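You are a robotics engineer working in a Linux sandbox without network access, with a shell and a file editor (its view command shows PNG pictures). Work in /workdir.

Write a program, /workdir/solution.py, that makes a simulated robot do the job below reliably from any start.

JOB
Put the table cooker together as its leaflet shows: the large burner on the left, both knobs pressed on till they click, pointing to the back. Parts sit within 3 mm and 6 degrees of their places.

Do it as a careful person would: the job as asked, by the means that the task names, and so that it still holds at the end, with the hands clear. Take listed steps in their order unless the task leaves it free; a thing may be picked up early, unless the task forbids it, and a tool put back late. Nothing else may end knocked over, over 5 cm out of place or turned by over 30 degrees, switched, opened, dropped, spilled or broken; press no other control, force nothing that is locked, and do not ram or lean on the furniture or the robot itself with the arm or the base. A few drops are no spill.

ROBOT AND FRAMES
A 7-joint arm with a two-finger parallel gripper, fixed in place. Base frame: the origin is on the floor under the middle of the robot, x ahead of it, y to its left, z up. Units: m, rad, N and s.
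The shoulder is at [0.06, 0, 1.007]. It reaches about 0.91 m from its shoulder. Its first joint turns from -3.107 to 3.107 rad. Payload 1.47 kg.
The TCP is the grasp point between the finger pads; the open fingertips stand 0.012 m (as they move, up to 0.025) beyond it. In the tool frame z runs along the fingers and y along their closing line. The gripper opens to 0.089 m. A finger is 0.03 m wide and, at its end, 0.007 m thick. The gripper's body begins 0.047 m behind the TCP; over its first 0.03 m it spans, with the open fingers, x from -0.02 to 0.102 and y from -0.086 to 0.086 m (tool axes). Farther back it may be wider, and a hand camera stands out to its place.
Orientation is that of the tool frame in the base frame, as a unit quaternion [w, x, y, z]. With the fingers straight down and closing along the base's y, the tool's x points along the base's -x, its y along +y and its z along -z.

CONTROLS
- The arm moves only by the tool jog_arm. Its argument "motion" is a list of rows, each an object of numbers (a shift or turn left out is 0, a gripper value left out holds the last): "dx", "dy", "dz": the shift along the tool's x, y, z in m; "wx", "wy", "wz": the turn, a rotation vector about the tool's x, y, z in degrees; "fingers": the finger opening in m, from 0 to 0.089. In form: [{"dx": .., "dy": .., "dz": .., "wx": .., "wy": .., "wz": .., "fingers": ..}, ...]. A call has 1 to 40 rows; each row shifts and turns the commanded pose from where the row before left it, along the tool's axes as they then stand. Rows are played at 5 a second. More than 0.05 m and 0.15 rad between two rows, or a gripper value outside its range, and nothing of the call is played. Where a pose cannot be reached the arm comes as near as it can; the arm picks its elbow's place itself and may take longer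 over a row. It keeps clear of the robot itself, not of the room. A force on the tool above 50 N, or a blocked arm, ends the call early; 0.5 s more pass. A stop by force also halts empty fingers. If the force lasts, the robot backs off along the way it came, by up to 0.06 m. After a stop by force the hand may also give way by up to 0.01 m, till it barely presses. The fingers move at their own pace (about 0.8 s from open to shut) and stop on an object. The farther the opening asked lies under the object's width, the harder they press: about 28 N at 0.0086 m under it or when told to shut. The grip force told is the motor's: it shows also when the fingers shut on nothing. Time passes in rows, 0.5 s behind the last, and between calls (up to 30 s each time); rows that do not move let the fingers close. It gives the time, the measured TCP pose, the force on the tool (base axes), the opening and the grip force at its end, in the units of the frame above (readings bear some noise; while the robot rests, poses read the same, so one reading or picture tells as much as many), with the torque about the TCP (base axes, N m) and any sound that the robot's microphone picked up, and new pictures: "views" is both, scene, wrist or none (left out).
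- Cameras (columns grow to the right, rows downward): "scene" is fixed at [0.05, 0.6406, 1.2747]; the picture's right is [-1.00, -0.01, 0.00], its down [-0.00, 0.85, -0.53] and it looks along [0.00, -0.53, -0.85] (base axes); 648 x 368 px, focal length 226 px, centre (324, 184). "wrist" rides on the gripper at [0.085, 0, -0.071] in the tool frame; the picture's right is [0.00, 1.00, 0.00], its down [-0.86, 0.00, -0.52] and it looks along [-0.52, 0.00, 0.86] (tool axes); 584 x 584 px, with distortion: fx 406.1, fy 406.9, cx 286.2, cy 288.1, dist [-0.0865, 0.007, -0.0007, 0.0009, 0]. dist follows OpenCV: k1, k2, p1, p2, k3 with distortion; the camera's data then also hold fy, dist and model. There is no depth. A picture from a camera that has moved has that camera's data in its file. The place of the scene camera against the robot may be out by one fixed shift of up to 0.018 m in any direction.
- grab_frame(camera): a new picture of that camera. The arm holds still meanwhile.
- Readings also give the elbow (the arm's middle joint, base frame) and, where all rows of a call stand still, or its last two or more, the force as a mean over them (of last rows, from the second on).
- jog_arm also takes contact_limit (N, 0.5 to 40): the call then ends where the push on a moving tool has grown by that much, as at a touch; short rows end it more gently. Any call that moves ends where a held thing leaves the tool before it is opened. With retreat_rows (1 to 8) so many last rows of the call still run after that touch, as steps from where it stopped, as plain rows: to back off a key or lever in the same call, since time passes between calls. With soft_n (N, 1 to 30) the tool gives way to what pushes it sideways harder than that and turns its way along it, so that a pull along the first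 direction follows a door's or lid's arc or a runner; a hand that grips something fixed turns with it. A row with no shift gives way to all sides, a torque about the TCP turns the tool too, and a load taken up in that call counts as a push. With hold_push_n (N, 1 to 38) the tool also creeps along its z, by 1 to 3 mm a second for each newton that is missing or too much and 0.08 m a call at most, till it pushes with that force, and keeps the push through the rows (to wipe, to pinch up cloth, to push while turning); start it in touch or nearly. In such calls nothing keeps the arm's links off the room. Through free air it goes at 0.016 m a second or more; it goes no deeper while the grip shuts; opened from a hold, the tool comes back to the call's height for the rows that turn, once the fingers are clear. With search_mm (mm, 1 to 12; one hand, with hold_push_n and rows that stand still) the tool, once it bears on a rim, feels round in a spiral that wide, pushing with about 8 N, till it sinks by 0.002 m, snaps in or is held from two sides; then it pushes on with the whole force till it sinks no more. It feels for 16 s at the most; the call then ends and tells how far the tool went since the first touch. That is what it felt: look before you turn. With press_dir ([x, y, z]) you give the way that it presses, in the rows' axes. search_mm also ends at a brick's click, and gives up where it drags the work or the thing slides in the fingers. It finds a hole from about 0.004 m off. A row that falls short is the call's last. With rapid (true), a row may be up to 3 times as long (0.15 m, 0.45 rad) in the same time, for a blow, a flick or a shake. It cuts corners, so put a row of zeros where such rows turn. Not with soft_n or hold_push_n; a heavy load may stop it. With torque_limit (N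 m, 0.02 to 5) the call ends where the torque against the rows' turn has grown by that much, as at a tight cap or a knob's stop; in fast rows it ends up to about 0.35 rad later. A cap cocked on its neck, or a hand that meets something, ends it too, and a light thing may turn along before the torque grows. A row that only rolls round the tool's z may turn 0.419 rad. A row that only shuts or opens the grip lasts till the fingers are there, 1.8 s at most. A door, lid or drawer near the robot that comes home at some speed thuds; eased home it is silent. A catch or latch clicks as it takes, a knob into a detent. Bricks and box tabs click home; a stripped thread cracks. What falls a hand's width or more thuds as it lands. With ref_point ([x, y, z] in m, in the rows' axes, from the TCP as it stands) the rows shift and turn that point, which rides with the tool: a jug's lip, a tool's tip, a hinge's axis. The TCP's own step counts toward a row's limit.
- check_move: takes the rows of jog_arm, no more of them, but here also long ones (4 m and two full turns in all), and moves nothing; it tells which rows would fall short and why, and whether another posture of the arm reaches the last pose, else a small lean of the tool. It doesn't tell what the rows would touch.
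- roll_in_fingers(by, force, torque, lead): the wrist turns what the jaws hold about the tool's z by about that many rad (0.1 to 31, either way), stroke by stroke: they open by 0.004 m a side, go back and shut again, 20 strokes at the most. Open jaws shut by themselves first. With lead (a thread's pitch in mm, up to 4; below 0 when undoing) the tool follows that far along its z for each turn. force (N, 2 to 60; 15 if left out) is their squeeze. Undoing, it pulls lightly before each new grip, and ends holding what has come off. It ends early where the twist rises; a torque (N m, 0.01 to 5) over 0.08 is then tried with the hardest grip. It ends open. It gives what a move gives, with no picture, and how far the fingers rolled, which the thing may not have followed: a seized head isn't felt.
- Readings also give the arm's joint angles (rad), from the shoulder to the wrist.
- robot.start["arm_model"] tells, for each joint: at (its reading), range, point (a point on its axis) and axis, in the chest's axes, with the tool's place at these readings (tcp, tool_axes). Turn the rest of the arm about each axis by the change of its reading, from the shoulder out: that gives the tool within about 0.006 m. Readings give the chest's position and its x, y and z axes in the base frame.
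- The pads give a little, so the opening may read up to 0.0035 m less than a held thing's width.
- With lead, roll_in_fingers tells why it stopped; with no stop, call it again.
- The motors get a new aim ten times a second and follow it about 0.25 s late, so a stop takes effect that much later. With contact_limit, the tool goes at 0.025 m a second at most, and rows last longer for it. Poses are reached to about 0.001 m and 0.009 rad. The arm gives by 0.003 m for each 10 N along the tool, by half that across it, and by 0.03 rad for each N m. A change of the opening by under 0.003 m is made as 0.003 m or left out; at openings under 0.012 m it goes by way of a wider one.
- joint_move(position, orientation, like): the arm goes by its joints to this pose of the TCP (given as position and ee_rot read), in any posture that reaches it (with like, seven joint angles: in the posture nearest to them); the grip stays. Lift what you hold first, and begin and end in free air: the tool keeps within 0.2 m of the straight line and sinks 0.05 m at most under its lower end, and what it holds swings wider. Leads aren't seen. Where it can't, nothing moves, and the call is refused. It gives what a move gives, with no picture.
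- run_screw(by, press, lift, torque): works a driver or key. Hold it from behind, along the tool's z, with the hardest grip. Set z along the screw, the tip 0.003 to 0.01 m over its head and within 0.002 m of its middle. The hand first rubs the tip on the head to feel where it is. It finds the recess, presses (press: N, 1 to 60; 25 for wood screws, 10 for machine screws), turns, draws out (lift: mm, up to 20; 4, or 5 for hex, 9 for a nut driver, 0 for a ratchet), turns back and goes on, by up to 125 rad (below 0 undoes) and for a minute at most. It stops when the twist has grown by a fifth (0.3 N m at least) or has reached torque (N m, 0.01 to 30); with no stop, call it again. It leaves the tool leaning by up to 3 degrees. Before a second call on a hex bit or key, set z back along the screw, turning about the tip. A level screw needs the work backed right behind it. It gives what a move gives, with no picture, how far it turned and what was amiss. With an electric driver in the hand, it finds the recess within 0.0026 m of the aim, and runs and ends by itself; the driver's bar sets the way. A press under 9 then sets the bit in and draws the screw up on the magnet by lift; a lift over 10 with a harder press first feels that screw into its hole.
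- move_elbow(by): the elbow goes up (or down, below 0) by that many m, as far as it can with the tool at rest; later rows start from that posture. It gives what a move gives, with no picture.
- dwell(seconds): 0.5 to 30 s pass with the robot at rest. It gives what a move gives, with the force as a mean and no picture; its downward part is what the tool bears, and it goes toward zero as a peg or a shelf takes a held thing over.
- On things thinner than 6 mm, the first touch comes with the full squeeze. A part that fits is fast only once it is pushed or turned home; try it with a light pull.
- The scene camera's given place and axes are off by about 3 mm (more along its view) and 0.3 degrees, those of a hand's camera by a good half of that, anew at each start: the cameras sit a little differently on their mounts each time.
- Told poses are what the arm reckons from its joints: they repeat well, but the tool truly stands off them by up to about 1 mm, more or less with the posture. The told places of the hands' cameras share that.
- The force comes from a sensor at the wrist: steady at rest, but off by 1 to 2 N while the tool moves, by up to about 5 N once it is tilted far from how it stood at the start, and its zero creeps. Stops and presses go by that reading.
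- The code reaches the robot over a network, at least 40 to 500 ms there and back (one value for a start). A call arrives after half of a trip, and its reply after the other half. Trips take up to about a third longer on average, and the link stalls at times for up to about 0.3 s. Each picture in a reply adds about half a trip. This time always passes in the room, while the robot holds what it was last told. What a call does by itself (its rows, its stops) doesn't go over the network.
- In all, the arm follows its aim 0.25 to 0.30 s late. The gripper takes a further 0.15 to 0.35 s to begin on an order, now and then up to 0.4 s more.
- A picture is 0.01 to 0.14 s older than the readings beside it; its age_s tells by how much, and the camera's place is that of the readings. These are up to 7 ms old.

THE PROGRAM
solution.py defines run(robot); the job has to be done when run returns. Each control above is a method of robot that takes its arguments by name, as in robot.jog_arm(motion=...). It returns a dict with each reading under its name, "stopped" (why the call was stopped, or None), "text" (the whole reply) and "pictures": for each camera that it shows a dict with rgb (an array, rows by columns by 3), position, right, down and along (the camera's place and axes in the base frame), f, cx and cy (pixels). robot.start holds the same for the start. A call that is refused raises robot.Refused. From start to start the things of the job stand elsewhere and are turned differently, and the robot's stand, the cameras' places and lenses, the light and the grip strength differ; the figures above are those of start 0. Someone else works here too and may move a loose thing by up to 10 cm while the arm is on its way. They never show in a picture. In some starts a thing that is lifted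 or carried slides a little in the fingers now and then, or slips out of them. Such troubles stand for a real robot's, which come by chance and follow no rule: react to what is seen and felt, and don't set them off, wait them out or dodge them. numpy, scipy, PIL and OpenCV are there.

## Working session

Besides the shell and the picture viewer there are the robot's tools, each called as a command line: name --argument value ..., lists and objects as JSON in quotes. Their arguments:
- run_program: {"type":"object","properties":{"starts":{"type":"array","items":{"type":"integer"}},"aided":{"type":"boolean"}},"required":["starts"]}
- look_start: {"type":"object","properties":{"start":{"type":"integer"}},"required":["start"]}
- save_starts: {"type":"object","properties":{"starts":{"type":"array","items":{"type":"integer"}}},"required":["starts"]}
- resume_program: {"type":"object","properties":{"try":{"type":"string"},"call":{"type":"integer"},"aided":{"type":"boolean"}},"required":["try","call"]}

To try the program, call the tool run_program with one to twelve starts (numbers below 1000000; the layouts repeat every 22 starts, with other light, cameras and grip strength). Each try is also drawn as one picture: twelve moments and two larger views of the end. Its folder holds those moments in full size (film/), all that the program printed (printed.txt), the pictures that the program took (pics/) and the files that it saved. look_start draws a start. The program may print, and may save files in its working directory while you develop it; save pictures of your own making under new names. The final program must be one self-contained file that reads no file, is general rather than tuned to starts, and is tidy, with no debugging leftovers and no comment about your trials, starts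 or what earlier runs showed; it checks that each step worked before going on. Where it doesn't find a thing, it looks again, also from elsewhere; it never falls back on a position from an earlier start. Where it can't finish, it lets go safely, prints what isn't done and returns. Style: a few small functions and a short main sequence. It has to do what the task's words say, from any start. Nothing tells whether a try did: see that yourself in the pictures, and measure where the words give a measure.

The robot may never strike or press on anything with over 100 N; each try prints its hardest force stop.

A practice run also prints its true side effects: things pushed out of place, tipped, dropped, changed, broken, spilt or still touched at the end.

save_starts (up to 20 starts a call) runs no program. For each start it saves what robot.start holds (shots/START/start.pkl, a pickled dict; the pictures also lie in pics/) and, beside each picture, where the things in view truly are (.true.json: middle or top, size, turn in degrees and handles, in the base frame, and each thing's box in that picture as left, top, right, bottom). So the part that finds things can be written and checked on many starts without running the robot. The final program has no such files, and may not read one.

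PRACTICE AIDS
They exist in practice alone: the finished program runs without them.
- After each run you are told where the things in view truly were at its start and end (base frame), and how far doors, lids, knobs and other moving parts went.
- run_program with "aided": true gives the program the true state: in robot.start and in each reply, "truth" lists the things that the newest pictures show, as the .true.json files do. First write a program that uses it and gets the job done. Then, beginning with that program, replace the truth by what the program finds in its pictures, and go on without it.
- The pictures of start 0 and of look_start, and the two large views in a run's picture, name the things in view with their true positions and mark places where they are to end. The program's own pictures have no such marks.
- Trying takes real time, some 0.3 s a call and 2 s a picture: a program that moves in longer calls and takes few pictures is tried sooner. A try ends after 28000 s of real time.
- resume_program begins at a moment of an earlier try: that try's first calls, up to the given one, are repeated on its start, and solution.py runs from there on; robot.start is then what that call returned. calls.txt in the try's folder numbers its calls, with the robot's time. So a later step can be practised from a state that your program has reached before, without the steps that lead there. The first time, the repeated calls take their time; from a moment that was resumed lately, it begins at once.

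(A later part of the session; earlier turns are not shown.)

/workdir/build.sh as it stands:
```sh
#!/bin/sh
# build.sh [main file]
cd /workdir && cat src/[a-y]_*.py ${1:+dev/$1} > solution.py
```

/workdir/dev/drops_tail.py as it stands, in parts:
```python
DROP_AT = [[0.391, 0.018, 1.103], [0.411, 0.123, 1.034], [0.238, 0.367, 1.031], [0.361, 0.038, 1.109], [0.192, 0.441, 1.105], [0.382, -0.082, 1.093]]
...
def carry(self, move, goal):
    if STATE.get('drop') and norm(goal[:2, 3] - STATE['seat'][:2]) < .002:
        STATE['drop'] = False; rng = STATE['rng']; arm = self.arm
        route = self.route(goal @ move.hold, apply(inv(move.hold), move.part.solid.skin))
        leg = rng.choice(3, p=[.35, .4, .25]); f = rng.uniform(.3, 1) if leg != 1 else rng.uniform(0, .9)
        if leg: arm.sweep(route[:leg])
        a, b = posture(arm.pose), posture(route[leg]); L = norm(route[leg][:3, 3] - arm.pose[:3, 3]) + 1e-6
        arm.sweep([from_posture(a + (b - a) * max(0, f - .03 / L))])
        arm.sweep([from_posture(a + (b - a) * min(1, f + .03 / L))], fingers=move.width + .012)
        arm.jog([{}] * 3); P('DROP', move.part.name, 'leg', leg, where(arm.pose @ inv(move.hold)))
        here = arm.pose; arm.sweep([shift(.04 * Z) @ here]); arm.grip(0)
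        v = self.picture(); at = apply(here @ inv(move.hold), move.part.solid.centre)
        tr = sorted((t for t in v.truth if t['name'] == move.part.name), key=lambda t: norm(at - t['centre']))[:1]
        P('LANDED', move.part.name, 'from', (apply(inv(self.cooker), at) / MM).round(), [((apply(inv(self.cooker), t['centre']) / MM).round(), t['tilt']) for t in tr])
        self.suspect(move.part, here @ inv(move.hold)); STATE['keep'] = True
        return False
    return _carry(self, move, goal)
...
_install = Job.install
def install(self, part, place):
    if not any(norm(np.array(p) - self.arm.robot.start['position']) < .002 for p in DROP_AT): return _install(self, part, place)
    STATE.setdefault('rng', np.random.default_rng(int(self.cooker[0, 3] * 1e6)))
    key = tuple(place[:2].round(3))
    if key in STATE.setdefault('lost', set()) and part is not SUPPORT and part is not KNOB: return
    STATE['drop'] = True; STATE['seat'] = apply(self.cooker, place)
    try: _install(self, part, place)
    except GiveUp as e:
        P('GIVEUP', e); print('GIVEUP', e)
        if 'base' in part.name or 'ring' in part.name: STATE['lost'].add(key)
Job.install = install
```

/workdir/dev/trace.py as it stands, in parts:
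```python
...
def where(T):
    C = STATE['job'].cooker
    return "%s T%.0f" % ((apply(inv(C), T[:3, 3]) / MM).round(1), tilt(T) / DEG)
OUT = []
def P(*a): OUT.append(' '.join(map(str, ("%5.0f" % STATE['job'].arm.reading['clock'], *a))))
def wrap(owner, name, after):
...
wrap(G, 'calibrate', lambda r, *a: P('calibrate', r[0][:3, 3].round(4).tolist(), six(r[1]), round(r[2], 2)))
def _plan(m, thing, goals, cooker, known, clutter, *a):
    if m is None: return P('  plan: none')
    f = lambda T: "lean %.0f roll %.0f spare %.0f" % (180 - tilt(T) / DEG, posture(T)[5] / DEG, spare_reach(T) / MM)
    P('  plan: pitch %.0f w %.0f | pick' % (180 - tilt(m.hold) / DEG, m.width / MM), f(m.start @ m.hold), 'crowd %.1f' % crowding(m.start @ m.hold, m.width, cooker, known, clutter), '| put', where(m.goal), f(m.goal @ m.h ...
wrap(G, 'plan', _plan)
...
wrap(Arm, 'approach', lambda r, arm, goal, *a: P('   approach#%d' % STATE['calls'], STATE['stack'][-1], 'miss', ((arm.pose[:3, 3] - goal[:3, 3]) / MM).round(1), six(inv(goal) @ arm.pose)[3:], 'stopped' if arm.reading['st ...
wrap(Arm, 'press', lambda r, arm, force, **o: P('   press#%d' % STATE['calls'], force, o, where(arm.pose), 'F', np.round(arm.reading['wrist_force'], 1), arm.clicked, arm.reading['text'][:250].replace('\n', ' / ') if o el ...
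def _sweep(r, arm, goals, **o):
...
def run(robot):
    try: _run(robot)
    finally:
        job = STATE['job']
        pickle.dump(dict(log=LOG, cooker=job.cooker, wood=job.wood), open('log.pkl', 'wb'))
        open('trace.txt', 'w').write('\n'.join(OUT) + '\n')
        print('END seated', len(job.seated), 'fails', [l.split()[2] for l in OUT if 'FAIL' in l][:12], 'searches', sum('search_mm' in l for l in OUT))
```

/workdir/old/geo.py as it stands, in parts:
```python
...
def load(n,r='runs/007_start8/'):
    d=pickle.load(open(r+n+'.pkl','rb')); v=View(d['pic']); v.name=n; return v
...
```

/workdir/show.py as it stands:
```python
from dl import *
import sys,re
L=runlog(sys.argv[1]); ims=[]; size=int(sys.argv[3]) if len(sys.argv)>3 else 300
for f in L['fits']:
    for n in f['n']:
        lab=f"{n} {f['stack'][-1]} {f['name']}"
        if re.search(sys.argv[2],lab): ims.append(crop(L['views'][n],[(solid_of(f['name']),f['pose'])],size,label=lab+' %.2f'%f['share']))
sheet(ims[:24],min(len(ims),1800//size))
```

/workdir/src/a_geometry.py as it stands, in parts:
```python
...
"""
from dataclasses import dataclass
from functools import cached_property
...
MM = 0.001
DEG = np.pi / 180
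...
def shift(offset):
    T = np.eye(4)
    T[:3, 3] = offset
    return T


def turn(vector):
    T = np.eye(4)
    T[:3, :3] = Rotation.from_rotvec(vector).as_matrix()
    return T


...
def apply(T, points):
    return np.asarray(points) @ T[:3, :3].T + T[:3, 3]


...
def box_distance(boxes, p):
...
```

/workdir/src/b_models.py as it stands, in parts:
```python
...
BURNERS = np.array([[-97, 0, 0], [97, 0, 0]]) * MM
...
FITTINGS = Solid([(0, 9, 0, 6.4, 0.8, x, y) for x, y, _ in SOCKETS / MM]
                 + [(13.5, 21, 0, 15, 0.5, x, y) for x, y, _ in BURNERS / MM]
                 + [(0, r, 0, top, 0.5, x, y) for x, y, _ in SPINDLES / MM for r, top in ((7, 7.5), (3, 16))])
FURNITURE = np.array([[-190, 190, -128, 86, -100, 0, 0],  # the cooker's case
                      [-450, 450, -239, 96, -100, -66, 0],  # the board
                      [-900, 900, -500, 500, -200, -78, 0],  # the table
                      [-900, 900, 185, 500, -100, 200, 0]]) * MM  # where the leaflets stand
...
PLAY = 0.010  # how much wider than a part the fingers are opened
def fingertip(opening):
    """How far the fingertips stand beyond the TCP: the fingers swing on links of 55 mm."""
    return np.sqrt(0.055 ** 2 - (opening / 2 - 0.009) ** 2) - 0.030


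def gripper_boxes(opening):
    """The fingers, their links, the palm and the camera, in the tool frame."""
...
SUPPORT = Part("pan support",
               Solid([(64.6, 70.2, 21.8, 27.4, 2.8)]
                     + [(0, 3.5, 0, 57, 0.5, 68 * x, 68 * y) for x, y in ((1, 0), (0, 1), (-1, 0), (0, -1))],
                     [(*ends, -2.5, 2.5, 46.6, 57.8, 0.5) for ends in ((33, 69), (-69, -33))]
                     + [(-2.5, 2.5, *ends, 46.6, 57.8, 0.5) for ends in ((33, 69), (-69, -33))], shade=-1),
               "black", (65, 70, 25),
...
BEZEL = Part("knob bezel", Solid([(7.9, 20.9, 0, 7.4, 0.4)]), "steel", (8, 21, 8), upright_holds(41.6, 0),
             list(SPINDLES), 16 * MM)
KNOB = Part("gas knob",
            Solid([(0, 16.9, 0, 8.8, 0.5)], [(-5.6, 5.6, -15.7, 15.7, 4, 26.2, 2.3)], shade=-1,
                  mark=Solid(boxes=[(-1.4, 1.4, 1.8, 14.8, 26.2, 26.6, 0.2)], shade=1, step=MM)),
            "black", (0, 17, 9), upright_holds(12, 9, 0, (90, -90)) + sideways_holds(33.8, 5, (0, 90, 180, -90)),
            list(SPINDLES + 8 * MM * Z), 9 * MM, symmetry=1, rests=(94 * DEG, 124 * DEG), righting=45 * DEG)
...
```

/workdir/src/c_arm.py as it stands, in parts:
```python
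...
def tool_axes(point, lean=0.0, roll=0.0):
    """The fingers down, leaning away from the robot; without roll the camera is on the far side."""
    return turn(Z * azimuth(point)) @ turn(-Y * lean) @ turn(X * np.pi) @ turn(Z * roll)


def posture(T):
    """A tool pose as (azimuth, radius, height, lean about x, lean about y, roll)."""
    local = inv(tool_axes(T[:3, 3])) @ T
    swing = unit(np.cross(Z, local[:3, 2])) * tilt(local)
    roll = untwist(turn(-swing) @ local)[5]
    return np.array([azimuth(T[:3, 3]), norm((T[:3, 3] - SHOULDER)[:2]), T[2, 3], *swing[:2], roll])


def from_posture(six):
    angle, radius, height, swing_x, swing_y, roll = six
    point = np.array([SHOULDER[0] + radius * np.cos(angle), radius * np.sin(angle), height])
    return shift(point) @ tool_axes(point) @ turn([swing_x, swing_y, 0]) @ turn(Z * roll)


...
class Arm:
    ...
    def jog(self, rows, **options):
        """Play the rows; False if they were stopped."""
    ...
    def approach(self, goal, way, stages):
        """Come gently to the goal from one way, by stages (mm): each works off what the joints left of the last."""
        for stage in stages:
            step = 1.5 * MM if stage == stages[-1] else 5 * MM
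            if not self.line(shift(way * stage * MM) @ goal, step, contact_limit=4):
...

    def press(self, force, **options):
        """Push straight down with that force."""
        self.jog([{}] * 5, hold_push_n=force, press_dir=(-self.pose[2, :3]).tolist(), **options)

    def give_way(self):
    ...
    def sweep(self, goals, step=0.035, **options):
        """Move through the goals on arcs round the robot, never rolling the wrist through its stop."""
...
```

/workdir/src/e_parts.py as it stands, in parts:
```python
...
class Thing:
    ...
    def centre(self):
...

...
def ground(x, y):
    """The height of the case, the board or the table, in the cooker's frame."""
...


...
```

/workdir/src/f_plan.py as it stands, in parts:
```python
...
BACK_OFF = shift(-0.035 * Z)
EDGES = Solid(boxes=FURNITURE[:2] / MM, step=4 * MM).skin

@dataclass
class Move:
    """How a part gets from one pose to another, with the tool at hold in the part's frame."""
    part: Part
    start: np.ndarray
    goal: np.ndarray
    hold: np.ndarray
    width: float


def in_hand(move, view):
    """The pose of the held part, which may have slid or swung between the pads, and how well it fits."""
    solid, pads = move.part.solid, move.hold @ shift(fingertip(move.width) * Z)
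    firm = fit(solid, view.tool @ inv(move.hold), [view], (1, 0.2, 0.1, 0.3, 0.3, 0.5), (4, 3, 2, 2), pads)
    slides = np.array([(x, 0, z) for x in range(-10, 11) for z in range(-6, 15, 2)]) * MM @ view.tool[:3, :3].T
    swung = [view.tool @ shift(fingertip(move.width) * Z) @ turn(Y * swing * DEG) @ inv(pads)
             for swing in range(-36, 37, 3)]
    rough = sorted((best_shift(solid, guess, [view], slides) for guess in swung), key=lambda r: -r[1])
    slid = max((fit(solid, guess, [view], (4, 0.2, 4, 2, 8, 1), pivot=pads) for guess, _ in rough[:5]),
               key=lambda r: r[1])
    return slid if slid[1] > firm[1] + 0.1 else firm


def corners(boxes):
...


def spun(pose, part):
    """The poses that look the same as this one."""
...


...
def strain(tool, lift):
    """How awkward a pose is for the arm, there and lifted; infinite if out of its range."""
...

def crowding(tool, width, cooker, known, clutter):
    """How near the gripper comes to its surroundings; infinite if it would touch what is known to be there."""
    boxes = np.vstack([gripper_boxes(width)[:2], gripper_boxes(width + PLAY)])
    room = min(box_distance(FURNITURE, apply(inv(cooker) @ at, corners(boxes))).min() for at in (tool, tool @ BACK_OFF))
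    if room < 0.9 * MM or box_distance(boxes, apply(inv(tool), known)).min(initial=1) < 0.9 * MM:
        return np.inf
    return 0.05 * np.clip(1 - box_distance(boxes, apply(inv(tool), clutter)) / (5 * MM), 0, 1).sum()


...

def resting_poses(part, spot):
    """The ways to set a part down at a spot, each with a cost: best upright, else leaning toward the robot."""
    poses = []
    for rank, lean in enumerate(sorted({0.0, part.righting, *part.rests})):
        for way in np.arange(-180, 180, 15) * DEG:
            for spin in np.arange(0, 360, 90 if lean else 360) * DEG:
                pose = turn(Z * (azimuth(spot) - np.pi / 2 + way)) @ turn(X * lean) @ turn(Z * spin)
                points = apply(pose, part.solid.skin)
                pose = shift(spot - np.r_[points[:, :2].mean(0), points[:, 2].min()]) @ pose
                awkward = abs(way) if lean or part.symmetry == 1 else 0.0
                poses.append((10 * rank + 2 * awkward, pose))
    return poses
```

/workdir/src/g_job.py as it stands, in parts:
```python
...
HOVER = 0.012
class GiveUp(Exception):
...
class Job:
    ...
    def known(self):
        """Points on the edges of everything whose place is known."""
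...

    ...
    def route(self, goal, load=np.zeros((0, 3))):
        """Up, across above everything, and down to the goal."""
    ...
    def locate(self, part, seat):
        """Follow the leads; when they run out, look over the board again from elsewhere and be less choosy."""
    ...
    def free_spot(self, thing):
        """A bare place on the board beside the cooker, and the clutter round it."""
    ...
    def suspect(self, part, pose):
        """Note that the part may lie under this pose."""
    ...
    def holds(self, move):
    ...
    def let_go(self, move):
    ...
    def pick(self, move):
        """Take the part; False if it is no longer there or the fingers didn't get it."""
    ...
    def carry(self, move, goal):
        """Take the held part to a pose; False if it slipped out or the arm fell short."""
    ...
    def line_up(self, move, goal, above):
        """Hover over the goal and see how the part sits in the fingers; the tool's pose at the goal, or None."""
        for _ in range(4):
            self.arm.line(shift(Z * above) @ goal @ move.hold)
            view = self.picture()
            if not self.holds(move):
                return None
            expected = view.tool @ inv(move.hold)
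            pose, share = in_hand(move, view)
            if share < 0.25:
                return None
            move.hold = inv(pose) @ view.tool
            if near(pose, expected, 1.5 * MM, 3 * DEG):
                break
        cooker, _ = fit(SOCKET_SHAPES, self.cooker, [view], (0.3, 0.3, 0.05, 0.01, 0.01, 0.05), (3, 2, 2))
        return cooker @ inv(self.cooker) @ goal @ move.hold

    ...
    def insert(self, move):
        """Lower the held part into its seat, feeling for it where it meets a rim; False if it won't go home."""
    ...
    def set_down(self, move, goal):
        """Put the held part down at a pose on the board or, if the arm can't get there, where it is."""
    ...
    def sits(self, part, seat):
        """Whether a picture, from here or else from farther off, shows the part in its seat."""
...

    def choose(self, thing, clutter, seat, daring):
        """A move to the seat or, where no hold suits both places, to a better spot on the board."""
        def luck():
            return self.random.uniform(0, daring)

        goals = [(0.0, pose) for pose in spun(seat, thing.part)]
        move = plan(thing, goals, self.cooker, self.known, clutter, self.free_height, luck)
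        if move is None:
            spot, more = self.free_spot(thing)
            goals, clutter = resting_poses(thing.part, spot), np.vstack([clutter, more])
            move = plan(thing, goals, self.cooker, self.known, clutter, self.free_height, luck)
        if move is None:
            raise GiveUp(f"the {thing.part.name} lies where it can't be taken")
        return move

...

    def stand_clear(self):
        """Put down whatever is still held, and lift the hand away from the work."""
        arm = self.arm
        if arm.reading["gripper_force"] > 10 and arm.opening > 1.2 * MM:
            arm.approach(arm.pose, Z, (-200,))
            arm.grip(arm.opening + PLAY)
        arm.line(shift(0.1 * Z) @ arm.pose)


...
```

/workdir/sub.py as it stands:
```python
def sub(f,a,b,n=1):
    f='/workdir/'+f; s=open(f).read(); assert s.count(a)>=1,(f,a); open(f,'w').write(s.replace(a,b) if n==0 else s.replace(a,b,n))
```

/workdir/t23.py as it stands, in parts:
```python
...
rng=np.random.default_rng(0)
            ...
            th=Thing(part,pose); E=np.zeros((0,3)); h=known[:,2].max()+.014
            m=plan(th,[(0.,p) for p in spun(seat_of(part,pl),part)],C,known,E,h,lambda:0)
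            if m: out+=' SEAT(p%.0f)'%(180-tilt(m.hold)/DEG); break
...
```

```bash
cd /workdir; export OMP_NUM_THREADS=1 OPENBLAS_NUM_THREADS=1; grep -A22 "plan: pitch 120" runs/014_start228/trace.txt | cut -c1-330; python show.py 014_start234 "(hand|sits).*base" 440; cat > stats.py <<'E'
import glob,re,sys,numpy as np,collections
D=collections.defaultdict(list)
for f in sorted(f for a in sys.argv[1:] for f in glob.glob(f'/workdir/runs/{a}*/trace.txt')):
    name='';last=None
    for l in open(f):
        m=re.search(r'recognise (.*?) \[.*T(\d+) score ([\d.]+)',l)
        if m: last=(m.group(1),float(m.group(3)))
        if 'plan:' in l and last: D['recognise',last[0]].append(last[1]); last=None
        m=re.search(r'fit (pick|sits|line_up) (.*) pic.*share ([\d.]+)',l)
        if m:
            if m.group(1)=='pick': name=m.group(2)
            D[m.group(1),name].append(float(m.group(3)))
        m=re.search(r'in_hand pic.*share ([\d.]+)',l)
        if m: D['hand',name].append(float(m.group(1)))
for k in sorted(D):
    v=np.sort(D[k]); print('%-10s %-18s n=%d med %.2f low'%(*k,len(v),np.median(v)),v[:4])
E
python stats.py 013_start{2,10,11,12,20}/../ 2>/dev/null >/dev/null; python stats.py 014
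```

```text
  227   plan: pitch 120 w 43 | pick lean 21 roll -49 spare 22 crowd 1.0 | put [ 282.5 -106.1  -51.1] T68 lean 52 roll 0 spare 308
  233    JOG#112 ['pick', 'sweep'] stopped: None F [ 0.3 -0.1  0.4] gap 52.8 ['out of reach, approached as far as the arm can: row 15 (row 15: the arm is stretched; short by 0.005 m and 0.035 rad)']
  233    SWEEP missed by 87 ['install', 'pick'] [-0.32  1.18  0.04  0.36  0.08  1.94 -0.86] clock: 232.8
position: [0.6592, -0.1657, 0.9067]
ee_rot: [-0.139, 0.945, 0.278, -0.106]
wrist_force: [0.3, -0.1, 0.4]
torque: [0.01, 0.03, 0.01]
finger_gap: 0.0528
gripper_force: 0.1
joint angles: [-0
  234    fit pick small burner base pic 113 d [-1.3  0.5  0.1 -0.   0.   0. ] share 0.58 | err [0.6 1.4 1.1] tilt 125/125
  242    approach#116 pick miss [1.1 0.5 0.3] [ 0.7 -0.1  0.1] 
  244    grip#117 gap 43.5 N 27.6 F [0.2 0.  0. ]
  254    in_hand pic 122 d [-2.2  0.2  4.7  0.7  1.2  0.5] share 0.62 | err [ 0.3  0.2 -1.7] tilt 67/67
  256    in_hand pic 124 d [ 0.2 -0.3  0.  -0.  -0.1  0. ] share 0.59 | err [ 0.6 -0.2 -1.6] tilt 68/68
  256    fit line_up sockets pic 124 d [ 0.  0.  0. -0. -0.  0.] share 0.00 
  259    approach#128 set_down miss [  0.1  -0.1 -13.3] [ 0.2 -0.1 -0.1] stopped
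  276   recognise small burner base [ 281.1 -108.7  -57. ] T52 score 0.56 pics [133, 137] | err [ 0.2 -0.3  0.6] tilt 52/53
  285   recognise small burner base [ 281.  -108.6  -57. ] T52 score 0.57 pics [139, 141] | err [ 0.3 -0.2  0.6] tilt 52/53
  285   plan: pitch 28 w 22 | pick lean 24 roll -5 spare 31 crowd 0.0 | put [97.   0.   1.7] T0 lean 28 roll -4 spare 232
  292    fit pick small burner base pic 143 d [ 0.5  0.1  0.  -0.1  0.1  0.3] share 0.69 | err [ 0.6 -0.1  0.2] tilt 52/53
  297    approach#146 pick miss [-0.8  0.3 -0.1] [-0.2  0.1  0.3] 
  298    grip#147 gap 22.0 N 27.7 F [0.4 0.4 0.2]
hand       drip dish          n=26 med 0.52 low [0.45 0.45 0.46 0.47]
hand       gas knob           n=25 med 0.73 low [0.63 0.66 0.66 0.67]
hand       knob bezel         n=25 med 0.63 low [0.54 0.55 0.55 0.56]
hand       large burner base  n=12 med 0.41 low [0.34 0.34 0.38 0.38]
hand       large burner cap   n=13 med 0.61 low [0.58 0.6  0.6  0.61]
hand       large flame ring   n=12 med 0.63 low [0.58 0.59 0.59 0.6 ]
hand       pan support        n=25 med 0.61 low [0.54 0.55 0.56 0.56]
hand       small burner base  n=20 med 0.53 low [0.36 0.41 0.41 0.42]
hand       small burner cap   n=13 med 0.62 low [0.55 0.56 0.59 0.6 ]
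hand       small flame ring   n=13 med 0.63 low [0.57 0.6  0.6  0.62]
line_up    drip dish          n=24 med 0.57 low [0.48 0.49 0.49 0.54]
line_up    gas knob           n=25 med 0.66 low [0.01 0.53 0.63 0.64]
line_up    knob bezel         n=24 med 0.70 low [0.43 0.51 0.57 0.58]
line_up    large burner base  n=12 med 0.82 low [0.73 0.74 0.74 0.77]
line_up    large burner cap   n=12 med 0.69 low [0.66 0.67 0.67 0.67]
line_up    large flame ring   n=12 med 0.68 low [0.62 0.65 0.66 0.67]
line_up    pan support        n=24 med 0.65 low [0.49 0.5  0.55 0.57]
line_up    small burner base  n=17 med 0.81 low [0.  0.  0.  0.2]
line_up    small burner cap   n=12 med 0.81 low [0.72 0.75 0.76 0.78]
line_up    small flame ring   n=12 med 0.81 low [0.72 0.74 0.75 0.75]
pick       drip dish          n=26 med 0.61 low [0.12 0.48 0.48 0.48]
pick       gas knob           n=25 med 0.73 low [0.68 0.7  0.7  0.7 ]
pick       knob bezel         n=24 med 0.70 low [0.64 0.65 0.66 0.66]
pick       large burner base  n=12 med 0.55 low [0.45 0.48 0.53 0.54]
pick       large burner cap   n=12 med 0.85 low [0.83 0.83 0.84 0.84]
pick       large flame ring   n=13 med 0.63 low [0.56 0.59 0.59 0.6 ]
pick       pan support        n=24 med 0.76 low [0.64 0.67 0.73 0.74]
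pick       small burner base  n=19 med 0.57 low [0.03 0.46 0.5  0.55]
pick       small burner cap   n=13 med 0.87 low [0.8  0.84 0.84 0.85]
pick       small flame ring   n=13 med 0.65 low [0.03 0.6  0.61 0.63]
recognise  drip dish          n=26 med 0.85 low [0.71 0.75 0.75 0.77]
recognise  gas knob           n=25 med 0.77 low [0.63 0.64 0.72 0.74]
recognise  knob bezel         n=24 med 0.78 low [0.73 0.74 0.75 0.76]
recognise  large burner base  n=12 med 0.75 low [0.71 0.71 0.72 0.73]
recognise  large burner cap   n=12 med 0.90 low [0.89 0.89 0.89 0.89]
recognise  large flame ring   n=13 med 0.68 low [0.64 0.65 0.65 0.66]
recognise  pan support        n=24 med 0.80 low [0.74 0.75 0.77 0.78]
recognise  small burner base  n=19 med 0.70 low [0.57 0.58 0.6  0.62]
recognise  small burner cap   n=13 med 0.88 low [0.87 0.87 0.87 0.88]
recognise  small flame ring   n=13 med 0.65 low [0.6  0.62 0.62 0.64]
sits       drip dish          n=24 med 0.62 low [0.58 0.59 0.59 0.59]
sits       gas knob           n=24 med 0.74 low [0.7  0.71 0.71 0.72]
sits       knob bezel         n=26 med 0.55 low [0.44 0.47 0.48 0.49]
sits       large burner base  n=12 med 0.59 low [0.54 0.55 0.56 0.58]
sits       large burner cap   n=13 med 0.64 low [0.57 0.59 0.62 0.63]
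sits       large flame ring   n=12 med 0.57 low [0.5  0.53 0.54 0.55]
sits       pan support        n=24 med 0.60 low [0.48 0.51 0.55 0.57]
sits       small burner base  n=12 med 0.56 low [0.53 0.53 0.54 0.54]
sits       small burner cap   n=14 med 0.61 low [0.47 0.56 0.57 0.57]
sits       small flame ring   n=12 med 0.60 low [0.55 0.56 0.57 0.58]
```

View /workdir/v.png

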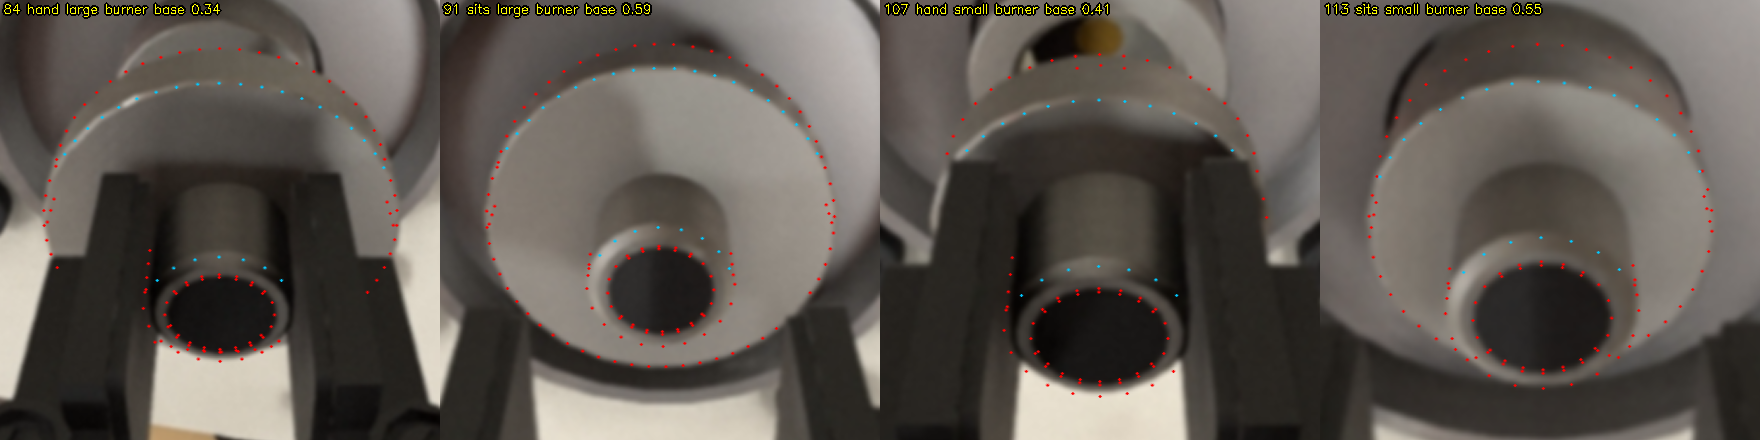

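```bash
cd /workdir; python - <<'E'
from sub import sub
f='src/f_plan.py'
s=open(f).read(); i,j=s.index('def crowding'),s.index('def resting_poses')
s=s[:i]+'''def crowding(tool, width, scene):
    """How near the gripper comes to the clutter; infinite if it would touch what is known to be there."""
    boxes = np.vstack([gripper_boxes(width)[:2], gripper_boxes(width + PLAY)])
    points = np.vstack([apply(inv(scene.cooker) @ at, corners(boxes)) for at in (tool, tool @ BACK_OFF)])
    if (box_distance(FURNITURE, points).min() < 0.9 * MM
            or box_distance(boxes, apply(inv(tool), scene.known)).min(initial=1) < 0.9 * MM):
        return np.inf
    return 0.05 * np.clip(1 - box_distance(boxes, apply(inv(tool), scene.clutter)) / (5 * MM), 0, 1).sum()


def easiest(part, poses, hold, width, scene):
    """Of the part's poses at one place, each with a cost, the one that suits this hold best: (cost, pose)."""
    points = apply(poses[0][1], part.solid.skin)
    scene = replace(scene, known=scene.known[norm(scene.known - points.mean(0), axis=1) < 0.22])
    lift = max(scene.free_height - points[:, 2].min(), 0)
    best = np.inf, None
    for cost, pose in sorted(((cost + strain(pose @ hold, lift), pose) for cost, pose in poses), key=lambda o: o[0]):
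        if cost >= best[0]:
            break
        cost += crowding(pose @ hold, width, scene)
        if cost < best[0]:
            best = cost, pose
    return best


def plan(thing, goals, scene, luck):
    """The easiest move of a thing to one of the goals, or None; luck varies the choice after a failure."""
    part = thing.part
    starts = [(luck(), pose) for pose in spun(thing.pose, part)]
    best, least = None, np.inf
    for hold, width, cost in sorted(part.holds, key=lambda entry: entry[2]):
        if cost >= least:
            break
        taking, start = easiest(part, starts, hold, width, scene)
        if cost + taking < least:
            leaving, goal = easiest(part, goals, hold, width, scene)
            total = cost + taking + leaving + luck()
            if total < least:
                best, least = Move(part, start, goal, hold, width), total
    return best


'''+s[j:]
open(f,'w').write(s)
sub(f,'''def in_hand(move, view):''','''@dataclass
class Scene:
    """What the gripper has to keep clear of: points on known things, and points where something seems to lie."""
    cooker: np.ndarray
    known: np.ndarray
    clutter: np.ndarray
    free_height: float


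def in_hand(move, view):''')
sub('src/a_geometry.py','import dataclass','import dataclass, replace')
f='src/g_job.py'
sub(f,'''        goals = [(0.0, pose) for pose in spun(seat, thing.part)]
        move = plan(thing, goals, self.cooker, self.known, clutter, self.free_height, luck)
        if move is None:
            spot, more = self.free_spot(thing)
            goals, clutter = resting_poses(thing.part, spot), np.vstack([clutter, more])
            move = plan(thing, goals, self.cooker, self.known, clutter, self.free_height, luck)
''','''        scene = Scene(self.cooker, self.known, clutter, self.free_height)
        move = plan(thing, [(0.0, pose) for pose in spun(seat, thing.part)], scene, luck)
        if move is None:
            spot, more = self.free_spot(thing)
            scene.clutter = np.vstack([clutter, more])
            move = plan(thing, resting_poses(thing.part, spot), scene, luck)
''')
sub(f,'''            if share < 0.25:
                return None''','''            if share < 0.18:
                return None''')
sub('dev/trace.py','def _plan(m, thing, goals, cooker, known, clutter, *a):','def _plan(m, thing, goals, scene, *a):')
sub('dev/trace.py','m.width, cooker, known, clutter)','m.width, scene)')
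f='dev/drops_tail.py'
sub(f,"leg = rng.choice(3, p=[.35, .4, .25]); f = rng.uniform(.3, 1) if leg != 1 else rng.uniform(0, .9)","leg = rng.choice(2, p=[.4, .6]); f = rng.uniform(.6, 1) if leg != 1 else rng.uniform(0, .85)")
sub(f,"    if not any(norm(np.array(p) - self.arm.robot.start['position']) < .002 for p in DROP_AT): return _install(self, part, place)\n","")
sub(f,"        if 'base' in part.name or 'ring' in part.name: STATE['lost'].add(key)","        if 'base' in part.name or 'ring' in part.name or 'bezel' in part.name: STATE['lost'].add(key)")
E
export OMP_NUM_THREADS=1 OPENBLAS_NUM_THREADS=1; sed -i 's/,C,known,E,h,lambda:0)/,Scene(C,known,E,h),lambda:0)/' t20.py t21.py t23.py; python t20.py 0; python t23.py 2,11 | grep base; cat dev/trace.py dev/drops_tail.py > dev/drops.py; ./build.sh drops.py; python -c "import solution"
```

```text
11 small burner base (492,5) r=0.87 regrasp
19 gas knob (47,-147) r=0.52 NONE
[610, 1, 1]
2 large burner base 39  SEAT(p7) 0.1s
2 large burner base 39  SEAT(p28) 0.0s
2 large burner base 139  68(41,32) SEAT(p21) 0.8s
2 large burner base 139  39(69,31) SEAT(p21) 1.1s
2 small burner base 55  0(5,60) SEAT(p7) 0.7s
2 small burner base 55  SEAT(p7) 0.1s
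2 small burner base 124  68(6,62) 0(13,50) SEAT(p7) 1.7s
2 small burner base 124  55(64,5) SEAT(p7) 1.0s
11 large burner base 39  SEAT(p7) 0.0s
11 large burner base 39  SEAT(p14) 0.0s
11 large burner base 139  68(22,52) SEAT(p0) 1.0s
11 large burner base 139  39(69,31) SEAT(p7) 1.4s
11 small burner base 55  SEAT(p0) 0.1s
11 small burner base 55  0(19,40) SEAT(p0) 0.7s
11 small burner base 124  55(14,55) SEAT(p14) 1.0s
11 small burner base 124  55(34,35) SEAT(p14) 1.4s
```

```bash
cd /workdir; python - <<'E'
from sub import sub
f='src/f_plan.py'
open(f,'a').write('''

def plan_drag(thing, scene):
    """A tool pose with the shut fingers on the thing's top, and the way to a roomier place beside it; or None."""
    top = np.r_[thing.centre[:2], thing.points[:, 2].max() + 5 * MM]
    tools = [shift(top) @ tool_axes(top, lean * DEG, roll * DEG) @ shift(-fingertip(0) * Z)
             for lean in range(0, 41, 8) for roll in range(-140, 141, 10)]
    costs = [strain(tool, 0.08) + crowding(tool, 0, scene) for tool in tools]
    around = np.vstack([scene.known, scene.clutter])

    def room(way):
        x, y, _ = apply(inv(scene.cooker), top + way)
        return norm((around - top - way)[:, :2], axis=1).min() + (ground(x, y) == FURNITURE[1, 5])

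    ways = [apply(turn(Z * angle * DEG), 0.035 * X) for angle in range(0, 360, 15)]
    return (tools[np.argmin(costs)], max(ways, key=room)) if min(costs) < np.inf else None
''')
f='src/g_job.py'
s=open(f).read(); i,j=s.index('    def choose'),s.index('    def stand_clear')
s=s[:i]+'''    def drag(self, thing, scene):
        """Slide a thing that the fingers can't get round to a roomier place."""
        arm, found = self.arm, plan_drag(thing, scene)
        if found is None:
            raise GiveUp(f"the {thing.part.name} lies where it can't be taken")
        tool, way = found
        arm.sweep(self.route(shift(HOVER * Z) @ tool), fingers=0)
        arm.approach(tool, Z, (-15,))
        arm.press(5, way)
        self.suspect(thing.part, shift(way) @ thing.pose)

    def choose(self, thing, scene, seat, daring):
        """A move to the seat or, where no hold suits both places, to a better spot on the board; or None."""
        def luck():
            return self.random.uniform(0, daring)

        move = plan(thing, [(0.0, pose) for pose in spun(seat, thing.part)], scene, luck)
        if move is None:
            spot, clutter = self.free_spot(thing)
            scene = replace(scene, clutter=np.vstack([scene.clutter, clutter]))
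            move = plan(thing, resting_poses(thing.part, spot), scene, luck)
        return move

    def deliver(self, move, seat):
        """Take the held part where the move leads; True if it then sits in its seat."""
        part = move.part
        if norm(move.goal[:3, 3] - seat[:3, 3]) > MM:
            self.set_down(move, move.goal)
        elif self.carry(move, shift(Z * (part.entry + HOVER)) @ move.goal) and self.insert(move):
            self.let_go(move)
            if self.sits(part, move.goal):
                return True
            self.leads.insert(0, Thing(part, move.goal))
        elif self.holds(move):
            self.set_down(move, move.start)
        else:
            self.suspect(part, self.arm.pose @ inv(move.hold))
        return False

    def install(self, part, place):
        seat = self.cooker @ shift(place) @ turn(Z * np.pi / 4 * (part is SUPPORT))
        misses = 0
        for attempt in range(14):
            thing, clutter = self.locate(part, seat)
            scene = Scene(self.cooker, self.known, clutter, self.free_height)
            move = self.choose(thing, scene, seat, min(attempt, 3)) if misses < 3 else None
            if move is None:
                self.drag(thing, scene)
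                misses = 0
            elif not self.pick(move):
                self.suspect(part, thing.pose)
                misses += 1
            elif self.deliver(move, seat):
                self.seated.append(Thing(part, move.goal))
                return
        raise GiveUp(f"the {part.name} would not go into its seat")

'''+s[j:]
open(f,'w').write(s)
sub('src/c_arm.py','''    def press(self, force, **options):
        """Push straight down with that force."""
        self.jog([{}] * 5, hold_push_n=force, press_dir=(-self.pose[2, :3]).tolist(), **options)
''','''    def press(self, force, way=0 * X, **options):
        """Push straight down with that force, while sliding along the way."""
        row = dict(zip(("dx", "dy", "dz"), (way @ self.pose[:3, :3] / 5).tolist()))
        self.jog([row] * 5, hold_push_n=force, press_dir=(-self.pose[2, :3]).tolist(), **options)
''')
sub('dev/trace.py',"wrap(Arm, 'press', lambda r, arm, force, **o:","wrap(Job, 'drag', lambda r, job, thing, scene: P('  DRAG', thing.part.name, where(thing.pose), '->', where(job.leads[0].pose)))\nwrap(Arm, 'press', lambda r, arm, force, way=None, **o:")
E
sed -n '/def pick/,/def carry/p' src/g_job.py
```

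```text
    def pick(self, move):
        """Take the part; False if it is no longer there or the fingers didn't get it."""
        arm = self.arm
        arm.sweep(self.route(move.start @ move.hold @ BACK_OFF), fingers=min(move.width + PLAY, FULL_OPENING))
        pose, share = fit(move.part.solid, move.start, [self.picture()], (1, 1, 0.1, 0.2, 0.2, 1), (4, 3, 2, 2))
        if share < 0.25 or norm(pose[:3, 3] - move.start[:3, 3]) > 3 * MM:
            return False
        grasp = pose @ move.hold
        arm.approach(grasp, -grasp[:3, 2], (16, 7, 0))
        miss = apply(inv(grasp), arm.pose[:3, 3])
        if norm(miss) < 2.5 * MM:
            arm.grip(0)
            if self.holds(move):
                move.hold = move.hold @ shift(miss * [1, 0, 1])
                return True
        self.let_go(move)
        return False

    def carry(self, move, goal):
```

```bash
cd /workdir; python - <<'E'
from sub import sub
sub('dev/drops_tail.py',"        arm.sweep([from_posture(a + (b - a) * max(0, f - .03 / L))])\n","""        if leg and rng.uniform() < .4:
            want = rng.uniform(0, .02); fs = np.linspace(0, 1, 50)
            f = min(fs, key=lambda f: abs(box_distance(FURNITURE[:1], apply(inv(self.cooker) @ from_posture(a + (b - a) * f) @ inv(move.hold), move.part.solid.centre) * [1, 1, 0] - .05 * Z) - want)) - .02 / L
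        arm.sweep([from_posture(a + (b - a) * max(0, f - .03 / L))])
""")
sub('dev/trace.py',"[l.split()[2] for l in OUT if 'FAIL' in l][:12]","' '.join([l.split()[2] for l in OUT if 'FAIL' in l][:8]), 'drags', sum('DRAG' in l for l in OUT)")
E
cat dev/trace.py dev/drops_tail.py > dev/drops.py; ./build.sh drops.py; export OMP_NUM_THREADS=1; python - <<'E'
from dl import *
C=pickle.load(open('runs/014_start222/state1.pkl','rb'))['cooker']
known=np.vstack([apply(C,EDGES),apply(C,FITTINGS.skin)]+[Thing(SUPPORT,C@shift(p)@turn(Z*np.pi/4)).points for p in BURNERS])
for part,x,y in (KNOB,0,-146),(BEZEL,212,0),(BEZEL,-212,0),(BEZEL,-212,50),(KNOB,208,-50):
    r=plan_drag(Thing(part,C@shift([x*MM,y*MM,-.066])),Scene(C,known,np.zeros((0,3)),.9))
    print(r and ((posture(r[0])[3:]/DEG).round(),(r[1]@C[:3,:3]/MM).round()))
E
```

```text
(array([ 0.,  0., -0.]), array([  3., -35.,  -0.]))
None
(array([ -0.,   8., -70.]), array([-35.,  -3.,  -0.]))
None
(array([ 0.,  0., -0.]), array([35.,  3.,  0.]))
```

```bash
cd /workdir; python - <<'E'
from sub import sub
sub('src/f_plan.py','''    tools = [shift(top) @ tool_axes(top, lean * DEG, roll * DEG) @ shift(-fingertip(0) * Z)
             for lean in range(0, 41, 8) for roll in range(-140, 141, 10)]''','''    tools = [shift(top) @ tool_axes(top, lean * DEG) @ turn(X * cant * DEG) @ turn(Z * roll * DEG)
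             @ shift(-fingertip(0) * Z)
             for lean in range(0, 41, 8) for cant in (-16, 0, 16) for roll in range(-140, 141, 10)]''')
E
./build.sh drops.py; export OMP_NUM_THREADS=1; time python - <<'E'
from dl import *
C=pickle.load(open('runs/014_start222/state1.pkl','rb'))['cooker']
known=np.vstack([apply(C,EDGES),apply(C,FITTINGS.skin)]+[Thing(SUPPORT,C@shift(p)@turn(Z*np.pi/4)).points for p in BURNERS])
for part,x,y in (KNOB,0,-146),(BEZEL,212,0),(BEZEL,-212,0),(BEZEL,-212,50),(KNOB,208,-50):
    r=plan_drag(Thing(part,C@shift([x*MM,y*MM,-.066])),Scene(C,known,np.zeros((0,3)),.9))
    print(r and ((posture(r[0])[3:]/DEG).round(),(r[1]@C[:3,:3]/MM).round()))
E
```

```text
(array([ 0.,  0., -0.]), array([  3., -35.,  -0.]))
(array([16., 15., 47.]), array([35.,  3.,  0.]))
(array([-16.,  15., -47.]), array([-35.,  -3.,  -0.]))
(array([-17.,  23., -56.]), array([-33., -12.,  -0.]))
(array([ 0.,  0., -0.]), array([35.,  3.,  0.]))
real	0m2.033s
user	0m1.906s
sys	0m0.067s
```

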